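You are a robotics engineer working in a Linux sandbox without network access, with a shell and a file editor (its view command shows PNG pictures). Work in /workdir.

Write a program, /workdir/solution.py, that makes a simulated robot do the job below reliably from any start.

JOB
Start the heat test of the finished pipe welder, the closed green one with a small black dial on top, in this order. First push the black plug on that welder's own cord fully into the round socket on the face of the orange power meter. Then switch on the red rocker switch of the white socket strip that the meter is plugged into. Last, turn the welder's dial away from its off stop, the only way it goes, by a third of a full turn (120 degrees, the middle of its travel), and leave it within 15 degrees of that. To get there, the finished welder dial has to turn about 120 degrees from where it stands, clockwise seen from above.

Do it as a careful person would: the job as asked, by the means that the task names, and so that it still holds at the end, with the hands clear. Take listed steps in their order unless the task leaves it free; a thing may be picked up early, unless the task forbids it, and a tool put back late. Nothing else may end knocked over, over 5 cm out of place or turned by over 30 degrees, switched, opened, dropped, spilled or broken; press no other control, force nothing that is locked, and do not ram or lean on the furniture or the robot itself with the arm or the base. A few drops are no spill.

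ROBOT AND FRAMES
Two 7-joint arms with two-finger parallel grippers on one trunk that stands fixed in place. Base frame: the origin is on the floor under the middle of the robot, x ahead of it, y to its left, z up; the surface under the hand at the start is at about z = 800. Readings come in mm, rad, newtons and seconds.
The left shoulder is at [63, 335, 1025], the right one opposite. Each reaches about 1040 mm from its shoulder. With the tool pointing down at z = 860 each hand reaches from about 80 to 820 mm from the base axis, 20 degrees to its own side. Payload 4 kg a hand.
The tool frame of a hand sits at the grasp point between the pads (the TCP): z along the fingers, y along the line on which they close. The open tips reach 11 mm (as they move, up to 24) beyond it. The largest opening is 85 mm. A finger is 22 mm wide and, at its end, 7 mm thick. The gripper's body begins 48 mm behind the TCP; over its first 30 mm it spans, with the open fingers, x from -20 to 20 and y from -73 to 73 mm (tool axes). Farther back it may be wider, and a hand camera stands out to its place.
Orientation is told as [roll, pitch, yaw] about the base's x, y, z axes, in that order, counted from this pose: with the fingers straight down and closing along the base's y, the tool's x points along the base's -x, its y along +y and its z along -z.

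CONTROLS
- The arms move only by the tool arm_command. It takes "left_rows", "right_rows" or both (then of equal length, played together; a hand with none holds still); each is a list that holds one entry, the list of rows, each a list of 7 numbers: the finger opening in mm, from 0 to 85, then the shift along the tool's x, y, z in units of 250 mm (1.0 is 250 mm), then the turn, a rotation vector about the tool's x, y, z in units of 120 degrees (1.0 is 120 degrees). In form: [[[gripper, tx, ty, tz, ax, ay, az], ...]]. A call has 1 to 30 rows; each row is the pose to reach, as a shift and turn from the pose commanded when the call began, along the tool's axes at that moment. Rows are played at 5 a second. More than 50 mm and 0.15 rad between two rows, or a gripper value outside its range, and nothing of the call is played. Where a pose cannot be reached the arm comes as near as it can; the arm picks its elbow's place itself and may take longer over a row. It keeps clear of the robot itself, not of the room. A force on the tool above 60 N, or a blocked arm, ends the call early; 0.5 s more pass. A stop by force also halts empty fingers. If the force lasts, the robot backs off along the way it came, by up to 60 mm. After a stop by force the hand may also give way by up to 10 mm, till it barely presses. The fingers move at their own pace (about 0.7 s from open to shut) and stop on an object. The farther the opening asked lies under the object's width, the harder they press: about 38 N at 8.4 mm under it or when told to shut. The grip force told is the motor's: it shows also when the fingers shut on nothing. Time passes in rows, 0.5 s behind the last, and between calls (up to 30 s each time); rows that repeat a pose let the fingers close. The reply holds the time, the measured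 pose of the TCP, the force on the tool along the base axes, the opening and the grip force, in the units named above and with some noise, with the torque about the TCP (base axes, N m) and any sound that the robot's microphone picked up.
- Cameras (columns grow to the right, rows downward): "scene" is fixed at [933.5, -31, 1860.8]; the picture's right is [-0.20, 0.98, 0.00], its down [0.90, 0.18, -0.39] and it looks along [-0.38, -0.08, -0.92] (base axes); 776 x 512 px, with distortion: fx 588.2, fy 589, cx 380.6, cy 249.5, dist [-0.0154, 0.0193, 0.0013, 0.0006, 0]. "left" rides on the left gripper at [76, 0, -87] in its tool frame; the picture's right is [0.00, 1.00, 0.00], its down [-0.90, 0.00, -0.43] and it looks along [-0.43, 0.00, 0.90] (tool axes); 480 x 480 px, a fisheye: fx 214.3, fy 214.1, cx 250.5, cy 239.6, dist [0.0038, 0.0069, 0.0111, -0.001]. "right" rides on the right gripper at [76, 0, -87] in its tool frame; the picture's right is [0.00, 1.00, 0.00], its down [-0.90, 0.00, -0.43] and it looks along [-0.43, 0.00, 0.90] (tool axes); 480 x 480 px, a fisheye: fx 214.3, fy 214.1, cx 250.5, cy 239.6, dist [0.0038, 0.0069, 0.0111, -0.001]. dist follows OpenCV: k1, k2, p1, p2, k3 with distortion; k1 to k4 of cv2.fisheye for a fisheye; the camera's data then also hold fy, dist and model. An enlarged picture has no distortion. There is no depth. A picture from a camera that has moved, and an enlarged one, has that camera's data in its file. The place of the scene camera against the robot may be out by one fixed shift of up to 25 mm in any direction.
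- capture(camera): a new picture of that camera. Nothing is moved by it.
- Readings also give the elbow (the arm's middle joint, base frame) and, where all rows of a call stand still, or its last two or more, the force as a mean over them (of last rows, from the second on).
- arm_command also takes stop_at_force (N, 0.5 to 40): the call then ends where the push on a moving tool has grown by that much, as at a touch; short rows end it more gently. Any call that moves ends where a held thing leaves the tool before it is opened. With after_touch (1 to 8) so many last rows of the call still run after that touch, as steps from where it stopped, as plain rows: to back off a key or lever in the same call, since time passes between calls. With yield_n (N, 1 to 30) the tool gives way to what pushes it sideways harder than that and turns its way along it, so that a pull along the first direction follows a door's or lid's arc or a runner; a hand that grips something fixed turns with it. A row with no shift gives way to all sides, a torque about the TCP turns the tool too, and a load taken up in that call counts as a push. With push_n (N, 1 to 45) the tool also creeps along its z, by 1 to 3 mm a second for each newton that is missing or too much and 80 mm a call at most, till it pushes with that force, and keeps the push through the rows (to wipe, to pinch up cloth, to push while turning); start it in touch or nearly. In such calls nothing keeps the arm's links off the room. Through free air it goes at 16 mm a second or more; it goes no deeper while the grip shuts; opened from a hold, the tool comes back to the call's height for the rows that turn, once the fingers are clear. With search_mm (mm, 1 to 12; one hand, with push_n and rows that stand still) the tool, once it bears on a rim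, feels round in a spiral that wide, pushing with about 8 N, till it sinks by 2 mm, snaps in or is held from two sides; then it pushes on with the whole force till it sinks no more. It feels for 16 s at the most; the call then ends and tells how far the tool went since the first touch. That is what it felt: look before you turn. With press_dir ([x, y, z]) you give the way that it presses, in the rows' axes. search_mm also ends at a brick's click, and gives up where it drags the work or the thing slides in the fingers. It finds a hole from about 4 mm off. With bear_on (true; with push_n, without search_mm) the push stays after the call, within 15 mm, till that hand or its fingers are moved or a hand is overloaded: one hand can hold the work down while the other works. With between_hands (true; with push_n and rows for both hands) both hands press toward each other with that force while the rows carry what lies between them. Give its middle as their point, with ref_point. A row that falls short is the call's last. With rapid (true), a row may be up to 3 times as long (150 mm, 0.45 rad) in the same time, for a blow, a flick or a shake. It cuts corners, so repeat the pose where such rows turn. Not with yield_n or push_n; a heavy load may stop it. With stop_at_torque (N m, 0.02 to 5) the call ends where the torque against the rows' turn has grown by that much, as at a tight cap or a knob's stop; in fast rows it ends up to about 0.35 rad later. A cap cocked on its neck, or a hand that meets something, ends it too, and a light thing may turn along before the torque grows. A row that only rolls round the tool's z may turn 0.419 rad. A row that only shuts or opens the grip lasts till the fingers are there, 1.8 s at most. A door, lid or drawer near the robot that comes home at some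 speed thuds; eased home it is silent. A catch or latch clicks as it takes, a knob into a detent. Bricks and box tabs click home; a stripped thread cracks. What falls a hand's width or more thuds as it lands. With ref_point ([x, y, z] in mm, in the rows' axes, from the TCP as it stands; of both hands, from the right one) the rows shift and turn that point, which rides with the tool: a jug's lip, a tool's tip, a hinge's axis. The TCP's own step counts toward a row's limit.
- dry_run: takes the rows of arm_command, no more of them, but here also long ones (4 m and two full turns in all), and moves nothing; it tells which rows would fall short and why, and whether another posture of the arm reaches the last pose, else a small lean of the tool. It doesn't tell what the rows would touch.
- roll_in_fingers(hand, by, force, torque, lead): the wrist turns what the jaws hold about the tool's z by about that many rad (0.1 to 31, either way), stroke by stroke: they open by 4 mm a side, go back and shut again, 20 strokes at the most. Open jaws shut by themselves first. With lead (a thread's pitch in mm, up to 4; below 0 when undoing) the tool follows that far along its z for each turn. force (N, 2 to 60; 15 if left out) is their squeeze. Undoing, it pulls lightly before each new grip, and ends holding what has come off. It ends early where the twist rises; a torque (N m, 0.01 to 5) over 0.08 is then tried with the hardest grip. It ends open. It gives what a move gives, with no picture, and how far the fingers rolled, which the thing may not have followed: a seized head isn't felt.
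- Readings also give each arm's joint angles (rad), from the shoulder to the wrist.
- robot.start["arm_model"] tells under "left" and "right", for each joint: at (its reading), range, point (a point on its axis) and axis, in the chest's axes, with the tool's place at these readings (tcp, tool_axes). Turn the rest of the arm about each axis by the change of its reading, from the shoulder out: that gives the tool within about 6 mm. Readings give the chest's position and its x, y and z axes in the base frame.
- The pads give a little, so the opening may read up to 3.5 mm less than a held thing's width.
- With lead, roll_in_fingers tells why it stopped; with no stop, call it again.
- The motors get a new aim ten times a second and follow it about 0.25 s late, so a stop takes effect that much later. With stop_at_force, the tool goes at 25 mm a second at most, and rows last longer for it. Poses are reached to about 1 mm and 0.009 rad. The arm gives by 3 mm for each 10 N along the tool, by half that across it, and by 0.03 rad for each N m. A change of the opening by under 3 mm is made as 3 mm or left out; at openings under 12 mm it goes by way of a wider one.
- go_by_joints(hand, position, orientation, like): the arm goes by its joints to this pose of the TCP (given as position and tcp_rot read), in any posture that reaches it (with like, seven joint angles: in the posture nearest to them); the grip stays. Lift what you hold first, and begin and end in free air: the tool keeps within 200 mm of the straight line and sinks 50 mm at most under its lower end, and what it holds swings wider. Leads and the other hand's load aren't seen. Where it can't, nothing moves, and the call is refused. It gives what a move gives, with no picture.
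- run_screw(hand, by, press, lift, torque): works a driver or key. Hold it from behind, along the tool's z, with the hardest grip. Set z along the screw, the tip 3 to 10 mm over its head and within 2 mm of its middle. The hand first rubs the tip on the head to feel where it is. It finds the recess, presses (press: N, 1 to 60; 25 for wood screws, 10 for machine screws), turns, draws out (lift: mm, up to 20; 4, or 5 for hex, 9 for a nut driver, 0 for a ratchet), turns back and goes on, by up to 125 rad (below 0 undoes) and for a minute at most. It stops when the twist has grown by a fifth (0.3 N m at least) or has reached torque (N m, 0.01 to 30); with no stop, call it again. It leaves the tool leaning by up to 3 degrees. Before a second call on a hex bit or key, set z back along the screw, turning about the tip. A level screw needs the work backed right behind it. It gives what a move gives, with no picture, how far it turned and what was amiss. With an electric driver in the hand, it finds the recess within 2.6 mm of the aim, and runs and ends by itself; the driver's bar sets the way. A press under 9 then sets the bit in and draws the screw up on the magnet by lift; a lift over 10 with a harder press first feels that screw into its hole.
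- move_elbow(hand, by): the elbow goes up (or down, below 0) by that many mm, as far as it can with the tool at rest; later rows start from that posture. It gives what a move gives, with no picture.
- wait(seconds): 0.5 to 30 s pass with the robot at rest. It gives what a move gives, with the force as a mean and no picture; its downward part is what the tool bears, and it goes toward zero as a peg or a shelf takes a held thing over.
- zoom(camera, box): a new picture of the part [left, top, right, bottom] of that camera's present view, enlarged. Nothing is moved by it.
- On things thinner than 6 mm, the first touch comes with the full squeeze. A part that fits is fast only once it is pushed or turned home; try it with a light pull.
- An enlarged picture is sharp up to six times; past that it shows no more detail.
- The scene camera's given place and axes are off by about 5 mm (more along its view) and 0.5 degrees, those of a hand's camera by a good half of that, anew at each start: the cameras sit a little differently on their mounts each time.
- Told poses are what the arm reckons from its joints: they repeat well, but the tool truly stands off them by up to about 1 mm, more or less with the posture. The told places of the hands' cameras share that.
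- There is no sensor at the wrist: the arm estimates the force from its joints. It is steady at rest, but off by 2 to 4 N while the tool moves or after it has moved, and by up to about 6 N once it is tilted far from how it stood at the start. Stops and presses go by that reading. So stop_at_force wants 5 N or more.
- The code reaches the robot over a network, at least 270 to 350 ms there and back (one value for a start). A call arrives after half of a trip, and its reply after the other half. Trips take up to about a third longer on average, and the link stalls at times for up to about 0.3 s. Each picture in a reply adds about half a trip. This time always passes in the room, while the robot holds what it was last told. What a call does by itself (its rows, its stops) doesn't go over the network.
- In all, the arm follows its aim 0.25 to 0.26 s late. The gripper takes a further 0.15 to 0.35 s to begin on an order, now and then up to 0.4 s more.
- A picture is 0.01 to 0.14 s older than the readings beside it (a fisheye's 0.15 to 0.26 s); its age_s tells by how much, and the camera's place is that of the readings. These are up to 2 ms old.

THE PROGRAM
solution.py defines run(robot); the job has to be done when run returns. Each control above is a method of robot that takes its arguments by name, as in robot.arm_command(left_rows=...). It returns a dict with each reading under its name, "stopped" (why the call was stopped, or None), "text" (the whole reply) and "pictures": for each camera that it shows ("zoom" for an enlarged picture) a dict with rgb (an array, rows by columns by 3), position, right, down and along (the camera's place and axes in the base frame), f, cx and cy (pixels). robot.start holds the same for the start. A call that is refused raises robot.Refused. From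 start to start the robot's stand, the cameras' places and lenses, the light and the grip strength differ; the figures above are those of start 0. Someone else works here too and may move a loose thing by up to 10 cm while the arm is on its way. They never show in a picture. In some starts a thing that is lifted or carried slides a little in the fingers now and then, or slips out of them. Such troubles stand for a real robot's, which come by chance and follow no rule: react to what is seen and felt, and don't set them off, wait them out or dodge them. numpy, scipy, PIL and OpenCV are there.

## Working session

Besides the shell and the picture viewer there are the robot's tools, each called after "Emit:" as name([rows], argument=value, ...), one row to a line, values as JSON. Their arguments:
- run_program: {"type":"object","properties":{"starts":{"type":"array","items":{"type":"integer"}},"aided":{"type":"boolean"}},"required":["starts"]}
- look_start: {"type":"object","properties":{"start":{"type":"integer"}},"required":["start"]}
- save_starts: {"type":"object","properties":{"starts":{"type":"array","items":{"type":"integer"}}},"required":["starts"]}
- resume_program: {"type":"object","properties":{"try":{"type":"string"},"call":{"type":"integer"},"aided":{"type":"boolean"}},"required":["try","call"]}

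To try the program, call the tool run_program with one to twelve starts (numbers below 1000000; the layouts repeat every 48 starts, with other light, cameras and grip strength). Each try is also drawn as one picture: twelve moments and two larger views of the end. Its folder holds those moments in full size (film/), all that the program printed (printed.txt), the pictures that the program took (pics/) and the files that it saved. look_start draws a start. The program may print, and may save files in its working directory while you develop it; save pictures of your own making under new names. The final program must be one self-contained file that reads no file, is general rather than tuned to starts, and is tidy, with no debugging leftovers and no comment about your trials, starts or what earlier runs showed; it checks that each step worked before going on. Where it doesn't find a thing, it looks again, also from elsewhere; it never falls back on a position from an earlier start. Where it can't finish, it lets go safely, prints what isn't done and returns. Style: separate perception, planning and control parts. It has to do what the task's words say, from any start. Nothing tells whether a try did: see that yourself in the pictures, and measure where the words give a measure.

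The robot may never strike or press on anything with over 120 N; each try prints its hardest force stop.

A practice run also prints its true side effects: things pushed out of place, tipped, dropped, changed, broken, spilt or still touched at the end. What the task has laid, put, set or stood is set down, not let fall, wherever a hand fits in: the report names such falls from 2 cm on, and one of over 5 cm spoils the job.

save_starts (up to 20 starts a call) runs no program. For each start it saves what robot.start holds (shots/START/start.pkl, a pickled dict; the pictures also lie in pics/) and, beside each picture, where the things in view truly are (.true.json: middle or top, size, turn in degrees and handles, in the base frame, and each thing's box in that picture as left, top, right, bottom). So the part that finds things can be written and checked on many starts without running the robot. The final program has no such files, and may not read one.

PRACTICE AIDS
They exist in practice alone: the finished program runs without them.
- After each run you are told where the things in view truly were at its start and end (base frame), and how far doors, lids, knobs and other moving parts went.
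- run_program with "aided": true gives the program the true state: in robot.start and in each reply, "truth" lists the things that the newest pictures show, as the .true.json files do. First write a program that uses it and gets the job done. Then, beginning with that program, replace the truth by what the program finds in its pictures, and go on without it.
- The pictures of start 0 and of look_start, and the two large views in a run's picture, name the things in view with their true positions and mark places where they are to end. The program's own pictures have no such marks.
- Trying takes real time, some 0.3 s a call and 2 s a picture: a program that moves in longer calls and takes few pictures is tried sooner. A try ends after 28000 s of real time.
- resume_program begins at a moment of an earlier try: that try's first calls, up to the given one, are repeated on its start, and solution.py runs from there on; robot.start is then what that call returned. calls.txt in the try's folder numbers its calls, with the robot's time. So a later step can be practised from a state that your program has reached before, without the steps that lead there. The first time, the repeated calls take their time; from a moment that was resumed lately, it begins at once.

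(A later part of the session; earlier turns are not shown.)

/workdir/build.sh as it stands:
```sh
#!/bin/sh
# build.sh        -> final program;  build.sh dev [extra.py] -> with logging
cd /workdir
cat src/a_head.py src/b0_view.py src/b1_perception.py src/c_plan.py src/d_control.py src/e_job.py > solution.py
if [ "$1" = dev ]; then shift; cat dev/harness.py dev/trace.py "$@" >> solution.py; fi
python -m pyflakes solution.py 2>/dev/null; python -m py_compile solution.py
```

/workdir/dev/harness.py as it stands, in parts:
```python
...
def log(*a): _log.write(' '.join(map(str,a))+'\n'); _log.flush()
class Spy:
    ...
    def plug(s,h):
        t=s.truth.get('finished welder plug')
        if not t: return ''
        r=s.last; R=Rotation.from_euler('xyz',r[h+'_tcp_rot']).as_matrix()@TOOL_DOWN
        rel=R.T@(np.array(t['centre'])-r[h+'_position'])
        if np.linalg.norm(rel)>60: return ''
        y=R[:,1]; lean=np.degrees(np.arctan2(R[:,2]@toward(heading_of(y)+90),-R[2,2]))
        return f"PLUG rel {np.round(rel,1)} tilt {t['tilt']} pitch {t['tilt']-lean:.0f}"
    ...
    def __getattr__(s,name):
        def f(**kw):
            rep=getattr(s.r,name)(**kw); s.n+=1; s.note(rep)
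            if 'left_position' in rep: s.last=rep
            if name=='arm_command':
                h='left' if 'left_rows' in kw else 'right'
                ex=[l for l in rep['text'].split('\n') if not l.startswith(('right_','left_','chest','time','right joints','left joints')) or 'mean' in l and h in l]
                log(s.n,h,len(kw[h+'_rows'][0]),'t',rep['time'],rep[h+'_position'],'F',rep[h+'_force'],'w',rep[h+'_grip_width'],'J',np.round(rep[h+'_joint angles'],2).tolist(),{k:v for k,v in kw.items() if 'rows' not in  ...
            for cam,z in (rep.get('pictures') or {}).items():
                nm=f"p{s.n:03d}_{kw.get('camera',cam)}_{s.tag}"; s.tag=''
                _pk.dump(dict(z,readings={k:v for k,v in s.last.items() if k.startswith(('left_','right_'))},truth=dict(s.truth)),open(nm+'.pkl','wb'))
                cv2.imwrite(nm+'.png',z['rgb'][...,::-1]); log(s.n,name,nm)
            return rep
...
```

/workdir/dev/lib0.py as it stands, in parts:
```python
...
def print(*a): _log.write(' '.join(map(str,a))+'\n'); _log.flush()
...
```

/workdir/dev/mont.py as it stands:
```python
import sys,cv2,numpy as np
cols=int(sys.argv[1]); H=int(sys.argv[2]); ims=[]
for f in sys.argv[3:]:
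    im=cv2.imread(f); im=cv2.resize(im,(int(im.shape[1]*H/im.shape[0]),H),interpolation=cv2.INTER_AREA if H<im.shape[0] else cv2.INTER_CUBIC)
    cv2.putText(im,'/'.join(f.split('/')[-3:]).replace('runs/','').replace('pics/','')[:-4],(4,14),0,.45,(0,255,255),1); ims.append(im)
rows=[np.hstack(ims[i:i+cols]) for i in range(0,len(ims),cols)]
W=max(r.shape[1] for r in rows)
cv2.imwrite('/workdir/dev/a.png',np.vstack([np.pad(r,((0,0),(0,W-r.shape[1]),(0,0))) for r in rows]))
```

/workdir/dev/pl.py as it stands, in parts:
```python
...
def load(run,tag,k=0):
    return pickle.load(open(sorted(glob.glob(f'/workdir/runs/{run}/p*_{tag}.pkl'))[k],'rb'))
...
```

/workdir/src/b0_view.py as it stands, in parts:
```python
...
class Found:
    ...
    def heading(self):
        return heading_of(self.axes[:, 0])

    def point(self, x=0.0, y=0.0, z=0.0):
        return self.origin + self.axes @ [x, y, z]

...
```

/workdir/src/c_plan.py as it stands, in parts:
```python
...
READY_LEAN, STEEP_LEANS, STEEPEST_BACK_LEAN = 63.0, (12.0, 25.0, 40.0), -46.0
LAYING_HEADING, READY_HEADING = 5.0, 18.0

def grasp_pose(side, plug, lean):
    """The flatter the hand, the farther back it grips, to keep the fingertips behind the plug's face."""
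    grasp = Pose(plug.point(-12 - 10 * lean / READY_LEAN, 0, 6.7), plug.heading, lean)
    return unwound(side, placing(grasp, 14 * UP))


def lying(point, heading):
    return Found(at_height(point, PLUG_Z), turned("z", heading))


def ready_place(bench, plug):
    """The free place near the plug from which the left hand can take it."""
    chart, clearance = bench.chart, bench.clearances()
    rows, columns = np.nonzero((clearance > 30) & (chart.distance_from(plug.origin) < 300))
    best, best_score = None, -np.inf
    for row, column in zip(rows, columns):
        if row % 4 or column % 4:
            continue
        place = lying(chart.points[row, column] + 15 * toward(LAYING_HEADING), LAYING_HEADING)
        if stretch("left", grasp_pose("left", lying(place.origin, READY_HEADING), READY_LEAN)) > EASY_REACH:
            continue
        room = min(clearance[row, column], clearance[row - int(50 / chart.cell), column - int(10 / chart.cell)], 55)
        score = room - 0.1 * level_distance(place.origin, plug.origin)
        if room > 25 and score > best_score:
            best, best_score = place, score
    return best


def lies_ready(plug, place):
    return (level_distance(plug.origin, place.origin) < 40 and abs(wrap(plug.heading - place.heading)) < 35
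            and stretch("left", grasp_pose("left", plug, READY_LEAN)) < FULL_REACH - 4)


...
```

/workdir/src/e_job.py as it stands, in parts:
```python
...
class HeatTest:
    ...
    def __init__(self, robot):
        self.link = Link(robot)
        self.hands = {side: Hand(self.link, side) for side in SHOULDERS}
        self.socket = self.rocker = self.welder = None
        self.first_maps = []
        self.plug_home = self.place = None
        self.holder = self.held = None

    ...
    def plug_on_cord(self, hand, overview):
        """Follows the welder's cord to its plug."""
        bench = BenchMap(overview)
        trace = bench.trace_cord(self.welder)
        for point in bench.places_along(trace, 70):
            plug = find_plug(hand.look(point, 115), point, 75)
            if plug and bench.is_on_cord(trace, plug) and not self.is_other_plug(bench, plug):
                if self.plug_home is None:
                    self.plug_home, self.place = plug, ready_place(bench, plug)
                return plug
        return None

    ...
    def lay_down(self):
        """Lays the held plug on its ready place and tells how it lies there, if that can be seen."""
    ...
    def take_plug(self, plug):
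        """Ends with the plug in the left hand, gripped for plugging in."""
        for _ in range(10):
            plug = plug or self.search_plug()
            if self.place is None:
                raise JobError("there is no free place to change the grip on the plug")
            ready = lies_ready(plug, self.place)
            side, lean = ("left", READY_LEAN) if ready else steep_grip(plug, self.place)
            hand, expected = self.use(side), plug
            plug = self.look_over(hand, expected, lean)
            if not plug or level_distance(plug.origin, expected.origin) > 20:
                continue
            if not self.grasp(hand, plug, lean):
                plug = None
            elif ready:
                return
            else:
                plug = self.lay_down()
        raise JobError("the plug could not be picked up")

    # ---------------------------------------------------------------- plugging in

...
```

```bash
cd /workdir; cat > dev/lg.sh <<'E'
#!/bin/sh
# compact log
sed -E 's/ J \[[^]]*\]//; s/ F \[[^]]*\]//; s/the commanded pose is now the measured one//; s/(left|right)_mean force/mF/' /workdir/runs/$1/log.txt | grep -v -E '^[0-9]+ (zoom|capture)' | cut -c1-${2:-170}
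E
chmod +x dev/lg.sh; dev/lg.sh 019_start12 | head -60; echo ......; dev/lg.sh 019_start13 260 | sed -n '/bring_plug/,$p'
```

```text
1 right 21 t 4.9 [437.8, -454.4, 1094.8] w 85.1   
2 right 7 t 7.2 [449.6, -520.6, 1080.3] w 85.1   
3 left 21 t 12.2 [507.3, 284.8, 1151.9] w 85.1   
4 left 7 t 14.4 [529.9, 319.7, 1158.9] w 85.1   
   find_socket [608.9 290.8 857. ] h -66.7 score 0.90 
   find_rocker [722.5 297.6 825. ] h 16.5 score 0.71 
>> search_plug
9 left 8 t 20.0 [449.1, 520.0, 1080.7] w 85.1   
10 right 8 t 22.4 [531.1, -319.6, 1159.5] w 85.1   
   find_pointer [ 762.5 -439.2  857. ] h 113.6 score 0.83 
   find_welder [ 760.6 -437.1  846. ] h -1.5 score 0.73 
   find_plug [ 796.8 -317.5  808. ] h -0.1 score 0.77 
>> is_other_plug
<< is_other_plug False
   ready_place [ 702.9 -182.7  808. ] h 5.0 score 0.00 
   lies_ready False
   steep_grip ('right', 12.0)
>> look_over
15 right 10 t 31.0 [739.0, -317.4, 958.1] w 50.2   
   find_fingers [ 739.1 -318.3  955.1] h -0.3 score 0.54 
   find_plug [ 798.7 -315.4  808. ] h -0.4 score 0.78 
>> grasp
18 right 3 t 34.4 [783.0, -315.5, 864.1] w 50.5   PLUG rel [-7.6 -0.8 55.7] tilt 90 pitch 78
   find_plug [ 797.9 -315.4  808. ] h -0.3 score 0.74 
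20 right 4 t 37.7 [780.3, -315.0, 827.0] w 50.5 {'stop_at_force': 10}  PLUG rel [ 2.5 -0.1 20. ] tilt 90 pitch 78
21 right 1 t 39.9 [780.8, -315.2, 828.0] w 24.1  ['mF: [0.89, 0.33, -0.6]'] PLUG rel [ 1.7 -0.1 20.9] tilt 90 pitch 78
<< grasp True
>> lay_down
22 right 11 t 42.9 [685.5, -184.9, 863.4] w 24.1   PLUG rel [ 1.4 -0.5 20.1] tilt 90 pitch 78
23 right 4 t 45.1 [686.2, -182.9, 828.3] w 24.1 {'stop_at_force': 8}  PLUG rel [ 1.8 -0.3 20.1] tilt 90 pitch 78
24 right 1 t 46.7 [686.3, -182.9, 828.6] w 44.9  ['mF: [0.43, -0.52, -0.27]'] PLUG rel [ 3.5 -1.1 21.8] tilt 90 pitch 78
25 right 3 t 48.1 [686.0, -183.0, 928.8] w 44.9   
   find_plug [ 704.3 -175.9  808. ] h 22.7 score 0.81 
   lies_ready False
   steep_grip ('right', 12.0)
>> look_over
27 right 7 t 51.5 [652.3, -198.1, 958.2] w 49.5   
   find_fingers [ 652.1 -199.1  956.1] h 22.6 score 0.56 
   find_plug [ 705.5 -176.6  808. ] h 22.7 score 0.76 
>> grasp
30 right 3 t 54.9 [689.4, -182.6, 864.0] w 49.5   PLUG rel [-6.9  0.5 55.8] tilt 90 pitch 78
   find_plug [ 705.  -176.4  808. ] h 22.6 score 0.79 
32 right 4 t 58.2 [689.7, -183.1, 827.7] w 49.5 {'stop_at_force': 10}  PLUG rel [ 0.6 -0.2 20.3] tilt 90 pitch 78
33 right 1 t 60.0 [689.5, -182.7, 827.6] w 24.1  ['mF: [0.34, -1.08, -1.43]'] PLUG rel [ 0.6  0.1 20.2] tilt 90 pitch 78
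<< grasp True
>> lay_down
34 right 5 t 61.8 [685.9, -184.8, 863.8] w 24.1   PLUG rel [-0.6 -0.3 28.3] tilt 100 pitch 88
35 right 4 t 64.2 [686.2, -183.5, 837.7] w 24.1 {'stop_at_force': 8} ["stopped in row 4 (right hand): the force on the tool changed by as much as was asked; the commanded
36 right 1 t 65.6 [686.3, -183.9, 837.5] w 44.9  ['mF: [0.96, -0.17, -1.38]'] PLUG rel [ 1.6 -2.1 30.5] tilt 90 pitch 78
37 right 3 t 67.2 [686.2, -183.2, 938.2] w 44.9   
   find_plug [ 705.1 -176.9  808. ] h 22.9 score 0.81 
   lies_ready False
   steep_grip ('right', 12.0)
>> look_over
39 right 7 t 70.6 [652.9, -198.8, 957.8] w 49.5   
   find_fingers [ 652.9 -199.6  955.7] h 23.1 score 0.59 
   find_plug [ 705.5 -177.1  808. ] h 23.1 score 0.75 
>> grasp
42 right 3 t 74.2 [690.1, -183.7, 863.2] w 49.5   PLUG rel [-7.  -0.7 55. ] tilt 90 pitch 78
   find_plug [ 704.8 -176.8  808. ] h 23.0 score 0.78 
......
>> bring_plug
48 left 30 t 89.7 [626.8, -211.5, 884.0] w 0.0  ['stopped in row 5 (left hand): the held thing left the tool; '] 
<< bring_plug False
49 left 19 t 94.4 [529.1, 320.2, 1160.3] w 0.0   
   find_socket [512.  289.4 857. ] h -66.5 score 0.88 
>> search_plug
52 left 8 t 98.6 [449.9, 519.5, 1081.0] w 0.0   
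53 right 8 t 101.2 [530.3, -319.9, 1159.9] w 44.9   
   find_pointer [ 667.8 -438.1  857. ] h 120.0 score 0.82 
   find_welder [ 666.7 -435.9  846. ] h 0.1 score 0.66 
   find_plug None
   find_plug None
   find_plug None
   find_plug [ 658.9 -205.   808. ] h 18.4 score 0.70 
>> is_other_plug
<< is_other_plug False
   lies_ready True
61 right 8 t 113.0 [449.8, -520.2, 1080.8] w 44.9   
>> look_over
62 left 23 t 119.2 [589.6, -228.0, 951.8] w 49.5   
   find_fingers [ 590.3 -228.5  948.5] h 18.4 score 0.60 
   find_plug [ 658.1 -205.8  808. ] h 19.2 score 0.66 
>> grasp
65 left 3 t 122.8 [625.6, -217.5, 855.8] w 49.5   PLUG rel [-32.9  -0.3  41. ] tilt 90 pitch 27
   find_plug [ 657.8 -206.3  808. ] h 19.2 score 0.78 
67 left 4 t 126.0 [625.1, -218.0, 821.1] w 49.5 {'stop_at_force': 10}  PLUG rel [-1.4 -0.7 25.9] tilt 90 pitch 27
68 left 1 t 127.6 [625.0, -218.1, 821.5] w 24.1  ['mF: [-0.69, -1.97, 3.17]'] PLUG rel [-1.7 -0.8 26.2] tilt 90 pitch 27
<< grasp True
>> bring_plug
69 left 30 t 134.6 [662.0, 154.8, 1018.3] w 24.1   PLUG rel [-0.9 -0.6 25. ] tilt 51 pitch 28
70 left 13 t 138.0 [507.2, 302.1, 953.0] w 24.1   PLUG rel [-0.8  0.  25.1] tilt 5 pitch 32
   find_socket [509.2 290.6 857. ] h -66.6 score 0.88 
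<< bring_plug True
>> line_up
72 left 3 t 141.1 [501.9, 308.2, 922.5] w 24.1 {'stop_at_force': 12}  PLUG rel [-1.3  0.3 24.7] tilt 5 pitch 32
   refind_socket [509.3 290.4 856.6] h -66.7 score 0.84 
   find_held_plug [506.2 299.1 888.1] h 113.2 score 0.77 tilt 5.3
74 left 1 t 143.5 [503.9, 301.7, 911.4] w 24.1 {'stop_at_force': 12}  PLUG rel [-1.4 -0.8 25. ] tilt 1 pitch 33
   refind_socket [509.2 290.3 856.1] h -66.8 score 0.78 
   find_held_plug [508.6 291.  878.5] h -73.8 score 0.78 tilt 1.5
<< pin_tips [-0.4 -0.3  6.5]
76 left 1 t 145.5 [505.5, 300.0, 908.2] w 24.1 {'stop_at_force': 12}  PLUG rel [-1.8 -0.2 24.6] tilt 1 pitch 32
<< line_up True
>> push_in
77 left 10 t 152.8 [503.3, 304.4, 895.2] w 24.1 {'push_n': 14, 'search_mm': 3} ['mF: [-1.27, -0.54, 7.67]', 'the left tool went since the first touch: [-2.0, 4.2, -10.2]', 'stopped in row 10 (left hand): it sank and bears again, or is held from two sides; '] P
<< pin_tips [-3.   0.2 -9.7]
78 left 15 t 156.6 [503.9, 303.9, 888.9] w 24.1 {'push_n': 45} ['mF: [-8.75, 0.1, 37.88]', 'heard: snap'] PLUG rel [-1.7 -0.7 23.9] tilt 0 pitch 34
<< push_in True
>> release_plug
79 left 1 t 159.0 [503.9, 303.9, 889.0] w 44.9  ['mF: [-1.61, -0.77, 0.36]'] PLUG rel [-1.7 -0.7 24. ] tilt 0 pitch 34
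80 left 4 t 160.6 [488.8, 339.7, 926.6] w 44.9   
   plug_gap -0.9451765478498828
<< release_plug True
>> switch_on
82 left 21 t 166.2 [593.6, 297.4, 1005.3] w 0.0   
   find_rocker [627.1 296.  825. ] h 17.2 score 0.73 
84 left 16 t 171.0 [634.4, 303.1, 894.7] w 0.0   
85 left 3 t 173.2 [633.6, 304.6, 860.0] w 0.0 {'stop_at_force': 10}  
86 left 5 t 175.1 [636.9, 305.2, 850.6] w 0.0 {'push_n': 15} ['mF: [-0.49, 1.54, 5.82]', 'heard: click'] 
87 left 2 t 176.3 [631.7, 303.6, 889.0] w 0.0   
88 left 16 t 180.3 [464.6, 326.5, 1056.5] w 0.0   
   find_socket [511.4 289.2 857. ] h -66.4 score 0.72 
   display_is_on True
>> set_dial
90 left 7 t 183.4 [449.8, 520.3, 1080.8] w 0.0   
91 right 9 t 186.5 [636.6, -436.2, 946.4] w 29.7   
   find_pointer [ 666.1 -437.1  857. ] h 118.6 score 0.91 
   find_welder [ 666.3 -436.6  846. ] h 0.1 score 0.74 
   find_pointer [ 666.1 -437.1  857. ] h 118.6 score 0.91 
   dial_error 118.49394205541972
>> twist
93 right 20 t 193.0 [666.5, -436.2, 900.0] w 29.7   
94 right 3 t 194.8 [665.9, -436.4, 875.1] w 29.7 {'stop_at_force': 8}  
95 right 1 t 196.2 [666.1, -436.2, 875.7] w 6.9  ['mF: [-0.73, 1.33, 0.86]'] 
96 right 19 t 201.0 [667.2, -436.9, 875.9] w 6.9 {'push_n': 17}  
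97 right 1 t 203.0 [667.1, -436.8, 875.8] w 30.4  ['mF: [0.2, 0.43, 1.2]'] 
98 right 1 t 204.0 [666.3, -436.9, 894.6] w 30.4   
99 right 9 t 206.6 [636.5, -436.0, 945.2] w 30.4   
   find_pointer [ 666.6 -436.5  857. ] h -0.9 score 0.88 
   find_welder [ 667.2 -436.6  846. ] h -1.1 score 0.76 
   find_pointer [ 666.6 -436.5  857. ] h -0.9 score 0.88 
   dial_error 0.21181456367619944
   lamp_is_lit True
>> clear_hands
101 left 1 t 210.0 [449.9, 519.5, 1081.2] w 45.5  ['mF: [-2.6, 0.71, 1.95]'] 
102 right 1 t 211.6 [636.3, -436.1, 945.6] w 45.5  ['mF: [-1.56, 0.96, 0.99]'] 
103 right 9 t 214.3 [449.1, -518.9, 1079.4] w 45.5   
```

```bash
cd /workdir; ls runs/019_start13/p*.png | tail -3; python - <<'E'
import pickle,glob
for f in sorted(glob.glob('/workdir/runs/019_start13/p*.pkl'))[-2:]:
    z=pickle.load(open(f,'rb')); print(f,z['truth']['finished welder dial'])
E
tail -5 runs/019_start13/calls.txt | cut -c1-200; python dev/mont.py 2 420 $(ls runs/019_start13/p*.png | tail -2); cp dev/a.png dev/b.png; dev/lg.sh 019_start13 260 | sed -n '/lies_ready True/,/bring_plug/p' | head -16
```

```text
runs/019_start13/p089_left_.png
runs/019_start13/p092_right_.png
runs/019_start13/p100_right_.png
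/workdir/runs/019_start13/p092_right_.pkl {'name': 'finished welder dial', 'centre': [666.0, -437.0, 853.0], 'handles': [[666.0, -437.0, 854.0]], 'moves': 'turns', 'axis': [0.0, 0.0, -1.0], 'pivot': [666.0, -437.0, 845.0], 'now': 0.0, 'shut_open': [0.0, 240.0]}
/workdir/runs/019_start13/p100_right_.pkl {'name': 'finished welder dial', 'centre': [666.0, -437.0, 853.0], 'handles': [[666.0, -437.0, 854.0]], 'moves': 'turns', 'axis': [0.0, 0.0, -1.0], 'pivot': [666.0, -437.0, 845.0], 'now': 0.0, 'shut_open': [0.0, 240.0]}
99 206.6 s arm_command
100 206.9 s zoom
101 210.0 s arm_command
102 211.6 s arm_command
103 214.3 s arm_command
   lies_ready True
40 right 13 t 72.8 [448.3, -520.3, 1077.9] w 44.9   
>> look_over
41 left 23 t 79.1 [585.1, -226.3, 951.7] w 50.5   
   find_fingers [ 586.4 -226.2  946.6] h 17.6 score 0.61 
   find_plug [ 656.8 -204.5  808. ] h 17.2 score 0.67 
>> grasp
44 left 3 t 82.6 [623.7, -214.0, 855.6] w 50.5   PLUG rel [-32.7   0.6  40.5] tilt 90 pitch 27
   find_plug [ 656.6 -205.   808. ] h 17.2 score 0.78 
46 left 4 t 85.9 [624.2, -214.9, 820.6] w 50.5 {'stop_at_force': 10}  PLUG rel [-1.7 -0.9 24.4] tilt 90 pitch 27
47 left 1 t 88.0 [623.8, -215.3, 821.4] w 24.1  ['mF: [-0.87, -1.99, 2.39]'] PLUG rel [-2.2 -1.2 25.2] tilt 90 pitch 27
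<< grasp True
>> bring_plug
   lies_ready True
61 right 8 t 113.0 [449.8, -520.2, 1080.8] w 44.9   
>> look_over
```

View /workdir/dev/b.png

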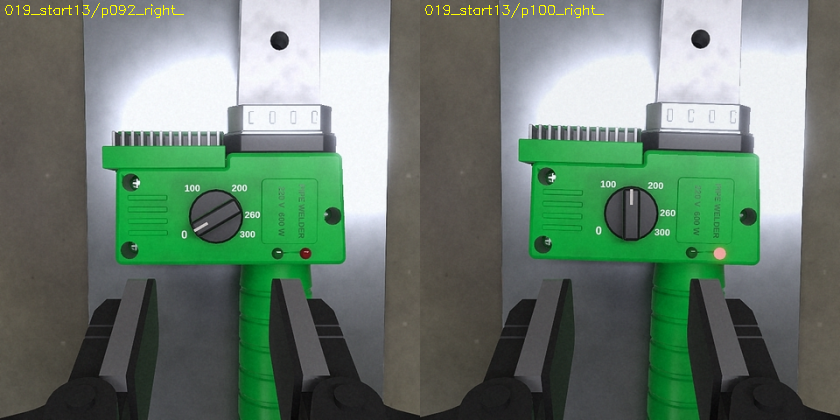

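View /workdir/runs/019_start13/film.png

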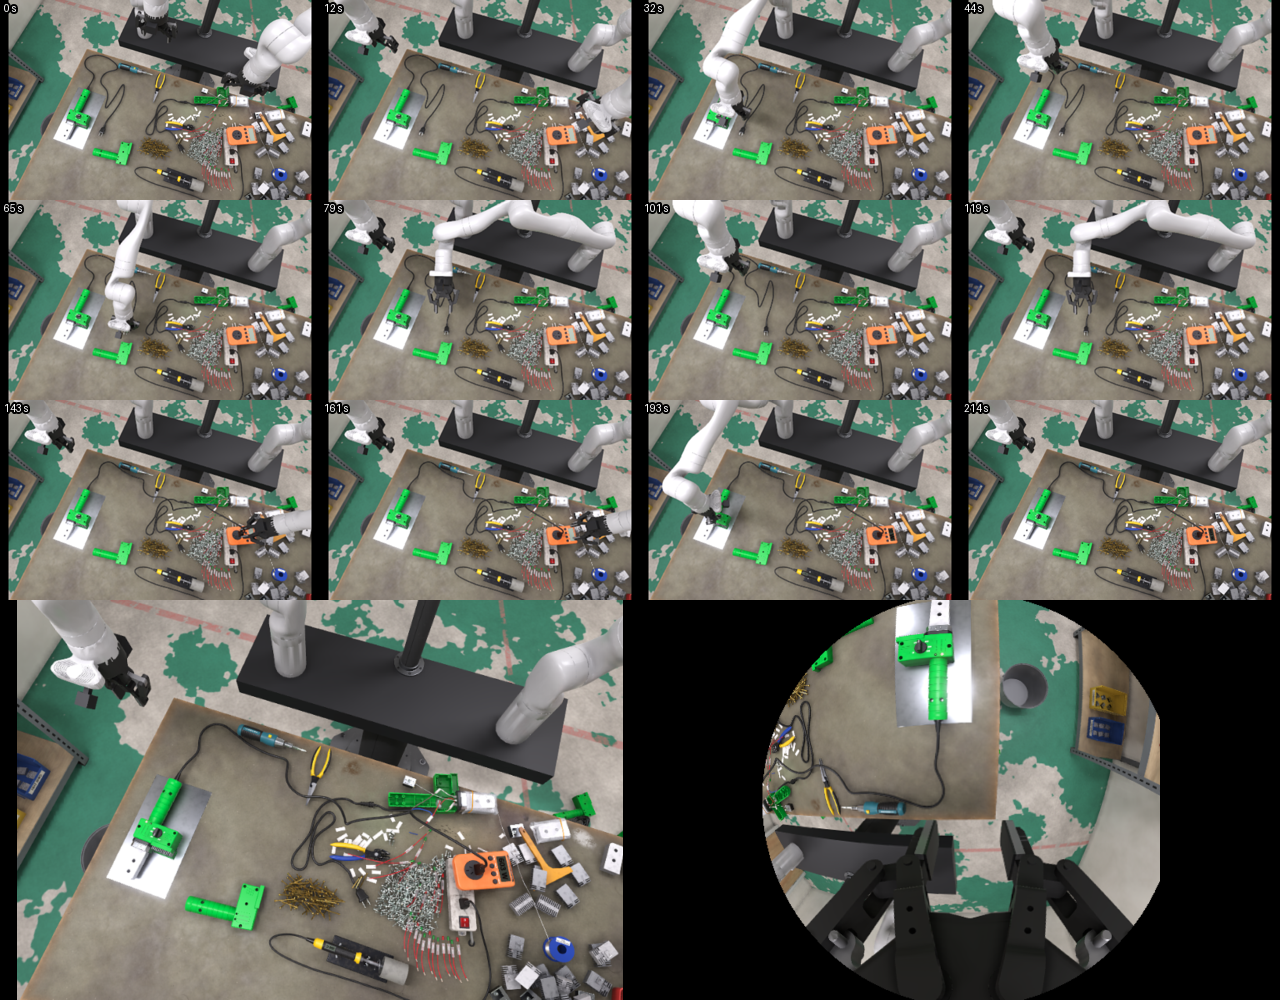

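```bash
cd /workdir; dev/lg.sh 019_start13 200 | sed -n '/ready_place/,/lies_ready True/p' | head -48; ls runs/019_start13/pics | tail -5; ls runs/019_start13/film | tail -4; ls runs/019_start12/film | tail -4
```

```text
   ready_place [ 654.9 -206.7  808. ] h 5.0 score 0.00 
   lies_ready False
   steep_grip ('right', 12.0)
>> look_over
15 right 8 t 30.6 [647.2, -316.1, 957.7] w 50.5   
   find_fingers [ 648.1 -316.9  962.2] h -0.2 score 0.62 
   find_plug [ 700.2 -315.   808. ] h 0.3 score 0.85 
>> grasp
18 right 3 t 34.1 [684.5, -315.8, 863.6] w 50.5   PLUG rel [-9.1 -0.8 54.9] tilt 90 pitch 78
   find_plug [ 699.  -314.8  808. ] h 0.1 score 0.70 
20 right 4 t 37.4 [681.0, -313.7, 828.2] w 50.2 {'stop_at_force': 10}  PLUG rel [ 1.7  1.4 21. ] tilt 90 pitch 78
21 right 1 t 39.0 [681.3, -314.2, 828.7] w 24.1  ['mF: [0.59, 0.41, 1.5]'] PLUG rel [ 1.3 -0.1 21.4] tilt 90 pitch 78
<< grasp True
>> lay_down
22 right 8 t 40.5 [667.5, -282.6, 863.9] w 0.0  ['stopped in row 4 (right hand): the held thing left the tool; '] 
>> search_plug
23 right 11 t 43.5 [530.1, -319.6, 1160.7] w 0.0   
   find_pointer [ 668.1 -438.1  857. ] h 120.4 score 0.82 
   find_welder [ 667. -436.  846.] h 0.2 score 0.66 
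   find_plug [ 702.6 -313.7  808. ] h 0.5 score 0.85 
>> is_other_plug
<< is_other_plug False
   lies_ready False
   steep_grip ('right', 12.0)
>> look_over
28 right 8 t 51.2 [645.3, -314.5, 957.1] w 49.5   
   find_fingers [ 646.7 -314.4  962.6] h 0.8 score 0.61 
   find_plug [ 701.5 -313.8  808. ] h 0.5 score 0.84 
>> grasp
31 right 3 t 54.6 [684.2, -313.0, 864.0] w 49.5   PLUG rel [-8.   1.3 55.5] tilt 90 pitch 78
   find_plug [ 699.8 -313.8  808. ] h 0.5 score 0.73 
33 right 4 t 57.8 [683.3, -313.9, 828.0] w 49.5 {'stop_at_force': 10}  PLUG rel [ 0.4  0.2 20.5] tilt 90 pitch 78
34 right 1 t 60.0 [683.2, -314.1, 828.4] w 24.1  ['mF: [0.44, 1.28, 1.27]'] PLUG rel [ 0.5 -0.  21. ] tilt 90 pitch 78
<< grasp True
>> lay_down
35 right 8 t 62.5 [638.4, -207.9, 864.0] w 24.1   PLUG rel [ 0.3 -0.5 20.5] tilt 90 pitch 78
36 right 4 t 64.7 [638.4, -208.9, 828.3] w 24.1 {'stop_at_force': 8}  PLUG rel [ 0.3 -0.5 20.8] tilt 90 pitch 78
37 right 1 t 66.4 [638.4, -208.7, 828.3] w 44.9  ['mF: [0.51, 1.53, 1.73]'] PLUG rel [ 1.4 -0.3 21. ] tilt 90 pitch 78
38 right 3 t 67.9 [637.8, -208.3, 928.9] w 44.9   
   find_plug [ 656.2 -204.4  808. ] h 17.2 score 0.83 
   lies_ready True
113_zoom.png
116_zoom.json
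116_zoom.png
126_zoom.json
126_zoom.png
08_143s.png
09_161s.png
10_193s.png
11_214s.png
08_144s.png
09_172s.png
10_203s.png
11_231s.png
```

```bash
cd /workdir; python - <<'E'
s=open('src/c_plan.py').read()
s=s.replace("LAYING_HEADING, READY_HEADING = 5.0, 18.0","LAYING_HEADING = 5.0")
s=s.replace('''def ready_place(bench, plug):
    """The free place near the plug from which the left hand can take it."""''','''def ready_place(bench, plug, heading=25.0):
    """The free place near the plug from which the left hand can take it, once the cord has
    turned it to this heading."""''')
s=s.replace("lying(place.origin, READY_HEADING)","lying(place.origin, heading)")
s=s.replace("plug.point(-12 - 10 * lean / READY_LEAN, 0, 6.7)","plug.point(-12 - 10 * lean / READY_LEAN, 0, 4.7 + 2 * lean / READY_LEAN)")
open('src/c_plan.py','w').write(s)
s=open('src/e_job.py').read()
s=s.replace("self.plug_home = self.place = None","self.plug_home = self.bench = self.place = None")
s=s.replace("self.plug_home, self.place = plug, ready_place(bench, plug)","self.plug_home, self.bench, self.place = plug, bench, ready_place(bench, plug)")
s=s.replace('''                plug = self.lay_down()
        raise''','''                plug = self.lay_down()
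                if plug and not lies_ready(plug, self.place):
                    self.place = ready_place(self.bench, self.plug_home, plug.heading + 6) or self.place
        raise''')
open('src/e_job.py','w').write(s)
s=open('dev/harness.py').read()
s=s.replace("log(s.n,name,nm)","log(s.n,name,nm,len(rep.get('truth') or []))")
open('dev/harness.py','w').write(s)
E
./build.sh dev
```

```text
(no output)
```

Emit:
run_program(starts=[12,14,15,16,17,18], aided=true)

```text
start 12: the program ran to its end; ended at 346 s after 205 calls; force stops 0; side effects: none; picture: runs/020_start12/film.png
truly, at the start (base frame, mm): finished welder plug middle [787.0, -315.0, 808.0], turned -2.0 degrees; power meter middle [605.0, 304.0, 832.0], turned -67.0 degrees; socket strip switch middle [725.0, 296.0, 826.0], turned to -11.0 degrees (shut -11.0, open 11.0); finished welder dial middle [766.0, -437.0, 853.0], turned to 0.0 degrees (shut 0.0, open 240.0); short lead sleeve middle [469.0, 205.0, 829.0], turned -22.0 degrees; thermostat capillary middle [450.0, 159.0, 824.0]; brown core sleeve middle [440.0, 165.0, 823.0], turned 152.0 degrees; short red lamp lead middle [464.0, 197.0, 826.0]; cord brown core middle [461.0, 157.0, 823.0]; long red lamp lead middle [502.0, 166.0, 825.0]; splice sleeve middle [518.0, 163.0, 827.0], turned -23.0 degrees; rubber band middle [441.0, 245.0, 822.0]; half-built pipe welder middle [439.0, 172.0, 820.0], turned -73.0 degrees; cord blue core middle [509.0, 147.0, 823.0]; bubble wrap middle [438.0, 272.0, 820.0], its own corners [[442.0, 319.0, 817.0], [462.0, 245.0, 827.0], [480.0, 233.0, 826.0], [450.0, 315.0, 809.0]], 44% lying open; thermostat middle [435.0, 93.0, 815.0], turned 87.0 degrees
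truly, at the end (base frame, mm): finished welder plug middle [682.0, -159.0, 808.0], turned 26.0 degrees; power meter middle [605.0, 304.0, 832.0], turned -67.0 degrees; socket strip switch middle [725.0, 296.0, 826.0], turned to -11.0 degrees (shut -11.0, open 11.0); finished welder dial middle [766.0, -437.0, 853.0], turned to 0.0 degrees (shut 0.0, open 240.0); rubber band middle [436.0, 471.0, 814.0]; wrapped heating plate middle [445.0, 454.0, 811.0], turned 118.0 degrees; bubble wrap middle [444.0, 447.0, 813.0], its own corners [[448.0, 401.0, 819.0], [412.0, 469.0, 822.0], [405.0, 464.0, 808.0], [442.0, 401.0, 808.0]], 39% lying open; flat heat sink middle [500.0, 486.0, 808.0], turned 45.0 degrees; bare heating plate middle [465.0, 600.0, 809.0], turned -4.0 degrees; flat heat sink middle [530.0, 531.0, 808.0], turned 45.0 degrees; smoothing paddle middle [516.0, 424.0, 820.0], turned 44.0 degrees; flat heat sink middle [580.0, 434.0, 830.0], turned 5.0 degrees; bare heating plate middle [465.0, 652.0, 809.0], turned 3.0 degrees; flat heat sink middle [518.0, 408.0, 808.0], turned 36.0 degrees; flat heat sink middle [565.0, 443.0, 808.0], turned 2.0 degrees; flat heat sink middle [588.0, 512.0, 808.0], turned 52.0 degrees
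truly, parts that move: socket strip switch turns from -11 (shut) to 11 (open) degrees: -11 at the start, -11 to -11 on the way, -11 at the end; finished welder dial turns from 0 (shut) to 240 (open) degrees: 0 at the start, 0 to 0 on the way, 0 at the end; meter mode key slides from 0 (shut) to 2 (open) mm: -0 at the start, -0 to -0 on the way, -0 at the end; meter hold key slides from 0 (shut) to 2 (open) mm: -0 at the start, -0 to -0 on the way, -0 at the end; meter light key slides from 0 (shut) to 2 (open) mm: -0 at the start, -0 to -0 on the way, -0 at the end; meter reset key slides from 0 (shut) to 2 (open) mm: -0 at the start, -0 to -0 on the way, -0 at the end
Stopped: the plug could not be picked up. Not done: push the plug into the meter, switch the strip on, turn the dial.

start 14: the program ran to its end; ended at 160 s after 75 calls; force stops 0; side effects: none; picture: runs/020_start14/film.png
truly, at the start (base frame, mm): finished welder plug middle [687.0, -265.0, 808.0], turned -2.0 degrees; power meter middle [505.0, 354.0, 832.0], turned -67.0 degrees; socket strip switch middle [625.0, 346.0, 826.0], turned to -11.0 degrees (shut -11.0, open 11.0); finished welder dial middle [666.0, -387.0, 853.0], turned to 0.0 degrees (shut 0.0, open 240.0); cord brown core middle [361.0, 207.0, 823.0]; screwdriver cross bit middle [339.0, -155.0, 816.0], turned to -0.0 degrees (shut 0.0, open 360.0); thermostat middle [335.0, 143.0, 815.0], turned 87.0 degrees; long-nose pliers moving arm middle [365.0, -100.0, 805.0], turned to 0.0 degrees (shut 0.0, open -14.0); long-nose pliers middle [392.0, -78.0, 805.0], turned -178.0 degrees; cord grommet middle [416.0, 106.0, 808.0], turned -76.0 degrees; half-built pipe welder middle [339.0, 222.0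, 820.0], turned -73.0 degrees; cordless screwdriver middle [342.0, -245.0, 816.0], turned -88.0 degrees; rubber band middle [341.0, 295.0, 822.0]; wide sleeve middle [449.0, 149.0, 801.0], turned -14.0 degrees; wide sleeve middle [468.0, 139.0, 801.0], turned -76.0 degrees; bubble wrap middle [338.0, 322.0, 820.0], its own corners [[342.0, 369.0, 817.0], [362.0, 295.0, 827.0], [380.0, 283.0, 826.0], [350.0, 365.0, 809.0]], 44% lying open
truly, at the end (base frame, mm): 
truly, parts that move: socket strip switch turns from -11 (shut) to 11 (open) degrees: -11 at the start, -11 to 11 on the way, 11 at the end; finished welder dial turns from 0 (shut) to 240 (open) degrees: 0 at the start, 0 to 0 on the way, 0 at the end; screwdriver cross bit turns from 0 (shut) to 360 (open) degrees: -0 at the start, -0 to -0 on the way, -0 at the end; long-nose pliers moving arm turns from 0 (shut) to -14 (open) degrees: 0 at the start, 0 to 0 on the way, 0 at the end; meter light key slides from 0 (shut) to 2 (open) mm: -0 at the start, -0 to -0 on the way, -0 at the end; meter hold key slides from 0 (shut) to 2 (open) mm: -0 at the start, -0 to -0 on the way, -0 at the end; meter reset key slides from 0 (shut) to 2 (open) mm: -0 at the start, -0 to -0 on the way, -0 at the end; meter mode key slides from 0 (shut) to 2 (open) mm: -0 at the start, -0 to -0 on the way, -0 at the end
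Done: push the plug into the meter.
Done: switch the strip on.
Done: turn the dial.

start 15: the program ran to its end; ended at 155 s after 69 calls; force stops 0; side effects: none; picture: runs/020_start15/film.png
truly, at the start (base frame, mm): finished welder plug middle [737.0, -265.0, 808.0], turned -2.0 degrees; power meter middle [555.0, 354.0, 832.0], turned -67.0 degrees; socket strip switch middle [675.0, 346.0, 826.0], turned to -11.0 degrees (shut -11.0, open 11.0); finished welder dial middle [716.0, -387.0, 853.0], turned to 0.0 degrees (shut 0.0, open 240.0); short lead sleeve middle [419.0, 255.0, 829.0], turned -22.0 degrees; thermostat capillary middle [400.0, 209.0, 824.0]; short red lamp lead middle [414.0, 247.0, 826.0]; cord brown core middle [411.0, 207.0, 823.0]; brown core sleeve middle [390.0, 215.0, 823.0], turned 152.0 degrees; long red lamp lead middle [452.0, 216.0, 825.0]; splice sleeve middle [468.0, 213.0, 827.0], turned -23.0 degrees; cord blue core middle [459.0, 197.0, 823.0]; half-built pipe welder middle [389.0, 222.0, 820.0], turned -73.0 degrees; rubber band middle [391.0, 295.0, 822.0]; bubble wrap middle [388.0, 322.0, 820.0], its own corners [[392.0, 369.0, 817.0], [412.0, 295.0, 827.0], [430.0, 283.0, 826.0], [400.0, 365.0, 809.0]], 44% lying open; thermostat middle [385.0, 143.0, 815.0], turned 87.0 degrees
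truly, at the end (base frame, mm): finished welder plug middle [560.0, 337.0, 870.0], turned -67.0 degrees; power meter middle [555.0, 354.0, 832.0], turned -67.0 degrees; socket strip switch middle [676.0, 346.0, 826.0], turned to 11.0 degrees (shut -11.0, open 11.0); finished welder dial middle [716.0, -387.0, 853.0], turned to 119.2 degrees (shut 0.0, open 240.0); smoothing paddle middle [466.0, 474.0, 820.0], turned 44.0 degrees; flat heat sink middle [530.0, 484.0, 830.0], turned 5.0 degrees; rubber band middle [386.0, 521.0, 814.0]; flat heat sink middle [450.0, 536.0, 808.0], turned 45.0 degrees; bubble wrap middle [394.0, 497.0, 813.0], its own corners [[398.0, 451.0, 819.0], [362.0, 519.0, 822.0], [355.0, 514.0, 808.0], [392.0, 451.0, 808.0]], 39% lying open; wrapped heating plate middle [395.0, 504.0, 811.0], turned 118.0 degrees; flat heat sink middle [468.0, 458.0, 808.0], turned 36.0 degrees; solder wire middle [494.0, 425.0, 820.0]; flat heat sink middle [480.0, 581.0, 808.0], turned 45.0 degrees; flat heat sink middle [515.0, 493.0, 808.0], turned 2.0 degrees; meter mode key middle [524.0, 362.0, 858.0], slid to -0.0 (shut 0.0, open 2.0); meter hold key middle [540.0, 369.0, 858.0], slid to -0.0 (shut 0.0, open 2.0)
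truly, parts that move: socket strip switch turns from -11 (shut) to 11 (open) degrees: -11 at the start, -11 to 11 on the way, 11 at the end; finished welder dial turns from 0 (shut) to 240 (open) degrees: 0 at the start, 0 to 119.5 on the way, 119.2 at the end; meter mode key slides from 0 (shut) to 2 (open) mm: -0 at the start, -0 to -0 on the way, -0 at the end; meter hold key slides from 0 (shut) to 2 (open) mm: -0 at the start, -0 to -0 on the way, -0 at the end; meter light key slides from 0 (shut) to 2 (open) mm: -0 at the start, -0 to -0 on the way, -0 at the end; meter reset key slides from 0 (shut) to 2 (open) mm: -0 at the start, -0 to -0 on the way, -0 at the end
Done: push the plug into the meter.
Done: switch the strip on.
Done: turn the dial.

start 16: the program ran to its end; ended at 169 s after 76 calls; force stops 0; side effects: none; picture: runs/020_start16/film.png
truly, at the start (base frame, mm): finished welder plug middle [787.0, -265.0, 808.0], turned -2.0 degrees; power meter middle [605.0, 354.0, 832.0], turned -67.0 degrees; socket strip switch middle [725.0, 346.0, 826.0], turned to -11.0 degrees (shut -11.0, open 11.0); finished welder dial middle [766.0, -387.0, 853.0], turned to 0.0 degrees (shut 0.0, open 240.0); thermostat capillary middle [450.0, 209.0, 824.0]; brown core sleeve middle [440.0, 215.0, 823.0], turned 152.0 degrees; short lead sleeve middle [469.0, 255.0, 829.0], turned -22.0 degrees; short red lamp lead middle [464.0, 247.0, 826.0]; cord brown core middle [461.0, 207.0, 823.0]; long red lamp lead middle [502.0, 216.0, 825.0]; rubber band middle [441.0, 295.0, 822.0]; half-built pipe welder middle [439.0, 222.0, 820.0], turned -73.0 degrees; splice sleeve middle [518.0, 213.0, 827.0], turned -23.0 degrees; cord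 blue core middle [509.0, 197.0, 823.0]; thermostat middle [435.0, 143.0, 815.0], turned 87.0 degrees; bubble wrap middle [438.0, 322.0, 820.0], its own corners [[442.0, 369.0, 817.0], [462.0, 295.0, 827.0], [480.0, 283.0, 826.0], [450.0, 365.0, 809.0]], 44% lying open
truly, at the end (base frame, mm): finished welder plug middle [610.0, 338.0, 870.0], turned -67.0 degrees; power meter middle [605.0, 354.0, 832.0], turned -67.0 degrees; socket strip switch middle [726.0, 346.0, 826.0], turned to 11.0 degrees (shut -11.0, open 11.0); finished welder dial middle [766.0, -387.0, 853.0], turned to 119.6 degrees (shut 0.0, open 240.0); rubber band middle [436.0, 521.0, 814.0]; bubble wrap middle [444.0, 497.0, 813.0], its own corners [[448.0, 451.0, 819.0], [412.0, 519.0, 822.0], [405.0, 514.0, 808.0], [442.0, 451.0, 808.0]], 39% lying open; wrapped heating plate middle [445.0, 504.0, 811.0], turned 118.0 degrees; smoothing paddle middle [516.0, 474.0, 820.0], turned 44.0 degrees; flat heat sink middle [500.0, 536.0, 808.0], turned 45.0 degrees; flat heat sink middle [580.0, 484.0, 830.0], turned 5.0 degrees; flat heat sink middle [518.0, 458.0, 808.0], turned 36.0 degrees; flat heat sink middle [530.0, 581.0, 808.0], turned 45.0 degrees; steel stand foot middle [472.0, 423.0, 809.0], turned -63.0 degrees; solder wire middle [544.0, 425.0, 820.0]; flat heat sink middle [565.0, 493.0, 808.0], turned 2.0 degrees; meter mode key middle [574.0, 362.0, 858.0], slid to -0.0 (shut 0.0, open 2.0)
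truly, parts that move: socket strip switch turns from -11 (shut) to 11 (open) degrees: -11 at the start, -11 to 11 on the way, 11 at the end; finished welder dial turns from 0 (shut) to 240 (open) degrees: 0 at the start, 0 to 119.6 on the way, 119.6 at the end; meter mode key slides from 0 (shut) to 2 (open) mm: -0 at the start, -0 to -0 on the way, -0 at the end; meter hold key slides from 0 (shut) to 2 (open) mm: -0 at the start, -0 to -0 on the way, -0 at the end; meter light key slides from 0 (shut) to 2 (open) mm: -0 at the start, -0 to -0 on the way, -0 at the end; meter reset key slides from 0 (shut) to 2 (open) mm: -0 at the start, -0 to -0 on the way, -0 at the end
Done: push the plug into the meter.
Done: switch the strip on.
Done: turn the dial.

start 17: the program ran to its end; ended at 162 s after 77 calls; force stops 0; side effects: none; picture: runs/020_start17/film.png
truly, at the start (base frame, mm): finished welder plug middle [737.0, -315.0, 808.0], turned -2.0 degrees; power meter middle [555.0, 304.0, 832.0], turned -66.0 degrees; socket strip switch middle [675.0, 296.0, 826.0], turned to -11.0 degrees (shut -11.0, open 11.0); finished welder dial middle [716.0, -437.0, 853.0], turned to 0.0 degrees (shut 0.0, open 240.0); splice sleeve middle [468.0, 163.0, 827.0], turned -23.0 degrees; long red lamp lead middle [452.0, 167.0, 825.0]; short lead sleeve middle [419.0, 205.0, 829.0], turned -22.0 degrees; cord blue core middle [459.0, 148.0, 823.0]; thermostat capillary middle [400.0, 159.0, 824.0]; cord brown core middle [411.0, 157.0, 823.0]; short red lamp lead middle [414.0, 197.0, 826.0]; brown core sleeve middle [390.0, 165.0, 823.0], turned 152.0 degrees; half-built pipe welder middle [389.0, 172.0, 820.0], turned -73.0 degrees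; rubber band middle [391.0, 245.0, 822.0]; thermostat middle [385.0, 93.0, 815.0], turned 87.0 degrees; meter mode key middle [524.0, 312.0, 858.0], slid to -0.0 (shut 0.0, open 2.0)
truly, at the end (base frame, mm): finished welder plug middle [560.0, 289.0, 870.0], turned -67.0 degrees; power meter middle [555.0, 304.0, 832.0], turned -66.0 degrees; socket strip switch middle [676.0, 296.0, 826.0], turned to 11.0 degrees (shut -11.0, open 11.0); finished welder dial middle [717.0, -436.0, 853.0], turned to 119.9 degrees (shut 0.0, open 240.0); smoothing paddle middle [466.0, 424.0, 820.0], turned 44.0 degrees; flat heat sink middle [480.0, 531.0, 808.0], turned 45.0 degrees; flat heat sink middle [450.0, 486.0, 808.0], turned 45.0 degrees; flat heat sink middle [530.0, 434.0, 830.0], turned 5.0 degrees; rubber band middle [386.0, 471.0, 814.0]; wrapped heating plate middle [395.0, 454.0, 811.0], turned 118.0 degrees; bubble wrap middle [394.0, 447.0, 813.0], its own corners [[398.0, 401.0, 819.0], [362.0, 469.0, 822.0], [355.0, 464.0, 808.0], [392.0, 401.0, 808.0]], 39% lying open; bare heating plate middle [415.0, 600.0, 809.0], turned -4.0 degrees; flat heat sink middle [538.0, 512.0, 808.0], turned 52.0 degrees; flat heat sink middle [515.0, 444.0, 808.0], turned 2.0 degrees; flat heat sink middle [468.0, 408.0, 808.0], turned 36.0 degrees; solder wire middle [494.0, 375.0, 820.0]
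truly, parts that move: socket strip switch turns from -11 (shut) to 11 (open) degrees: -11 at the start, -11 to 11 on the way, 11 at the end; finished welder dial turns from 0 (shut) to 240 (open) degrees: 0 at the start, 0 to 120.1 on the way, 119.9 at the end; meter mode key slides from 0 (shut) to 2 (open) mm: -0 at the start, -0 to -0 on the way, -0 at the end; meter hold key slides from 0 (shut) to 2 (open) mm: -0 at the start, -0 to -0 on the way, -0 at the end; meter light key slides from 0 (shut) to 2 (open) mm: -0 at the start, -0 to -0 on the way, -0 at the end; meter reset key slides from 0 (shut) to 2 (open) mm: -0 at the start, -0 to -0 on the way, -0 at the end; long-nose pliers moving arm turns from 0 (shut) to -14 (open) degrees: 0 at the start, 0 to 0 on the way, 0 at the end
Done: push the plug into the meter.
Done: switch the strip on.
Done: turn the dial.

start 18: the program ran to its end; ended at 363 s after 202 calls; force stops 0; side effects: none; picture: runs/020_start18/film.png
truly, at the start (base frame, mm): finished welder plug middle [787.0, -315.0, 808.0], turned -2.0 degrees; power meter middle [605.0, 304.0, 832.0], turned -67.0 degrees; socket strip switch middle [725.0, 296.0, 826.0], turned to -11.0 degrees (shut -11.0, open 11.0); finished welder dial middle [766.0, -437.0, 853.0], turned to 0.0 degrees (shut 0.0, open 240.0); brown core sleeve middle [440.0, 165.0, 823.0], turned 152.0 degrees; thermostat capillary middle [450.0, 159.0, 824.0]; cord brown core middle [461.0, 157.0, 823.0]; short red lamp lead middle [464.0, 197.0, 826.0]; short lead sleeve middle [469.0, 205.0, 829.0], turned -22.0 degrees; thermostat middle [435.0, 93.0, 815.0], turned 87.0 degrees; long red lamp lead middle [502.0, 166.0, 825.0]; half-built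 pipe welder middle [439.0, 172.0, 820.0], turned -73.0 degrees; rubber band middle [441.0, 245.0, 822.0]; cord blue core middle [509.0, 147.0, 823.0]; splice sleeve middle [518.0, 163.0, 827.0], turned -23.0 degrees; bubble wrap middle [438.0, 272.0, 820.0], its own corners [[442.0, 319.0, 817.0], [462.0, 245.0, 827.0], [480.0, 233.0, 826.0], [450.0, 315.0, 809.0]], 44% lying open
truly, at the end (base frame, mm): finished welder plug middle [678.0, -156.0, 808.0], turned 27.0 degrees; power meter middle [605.0, 304.0, 832.0], turned -67.0 degrees; socket strip switch middle [725.0, 296.0, 826.0], turned to -11.0 degrees (shut -11.0, open 11.0); finished welder dial middle [766.0, -437.0, 853.0], turned to 0.0 degrees (shut 0.0, open 240.0); rubber band middle [436.0, 471.0, 814.0]; wrapped heating plate middle [445.0, 454.0, 811.0], turned 118.0 degrees; bubble wrap middle [444.0, 447.0, 813.0], its own corners [[448.0, 401.0, 819.0], [412.0, 469.0, 822.0], [405.0, 464.0, 808.0], [442.0, 401.0, 808.0]], 39% lying open; flat heat sink middle [500.0, 486.0, 808.0], turned 45.0 degrees; bare heating plate middle [465.0, 600.0, 809.0], turned -4.0 degrees; flat heat sink middle [530.0, 531.0, 808.0], turned 45.0 degrees; smoothing paddle middle [516.0, 424.0, 820.0], turned 44.0 degrees; flat heat sink middle [580.0, 434.0, 830.0], turned 5.0 degrees; bare heating plate middle [465.0, 652.0, 809.0], turned 3.0 degrees; flat heat sink middle [518.0, 408.0, 808.0], turned 36.0 degrees; flat heat sink middle [588.0, 512.0, 808.0], turned 52.0 degrees; flat heat sink middle [565.0, 443.0, 808.0], turned 2.0 degrees
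truly, parts that move: socket strip switch turns from -11 (shut) to 11 (open) degrees: -11 at the start, -11 to -11 on the way, -11 at the end; finished welder dial turns from 0 (shut) to 240 (open) degrees: 0 at the start, 0 to 0 on the way, 0 at the end; meter mode key slides from 0 (shut) to 2 (open) mm: -0 at the start, -0 to -0 on the way, -0 at the end; meter hold key slides from 0 (shut) to 2 (open) mm: -0 at the start, -0 to -0 on the way, -0 at the end; meter light key slides from 0 (shut) to 2 (open) mm: -0 at the start, -0 to -0 on the way, -0 at the end; meter reset key slides from 0 (shut) to 2 (open) mm: -0 at the start, -0 to -0 on the way, -0 at the end
Stopped: the plug could not be picked up. Not done: push the plug into the meter, switch the strip on, turn the dial.
```

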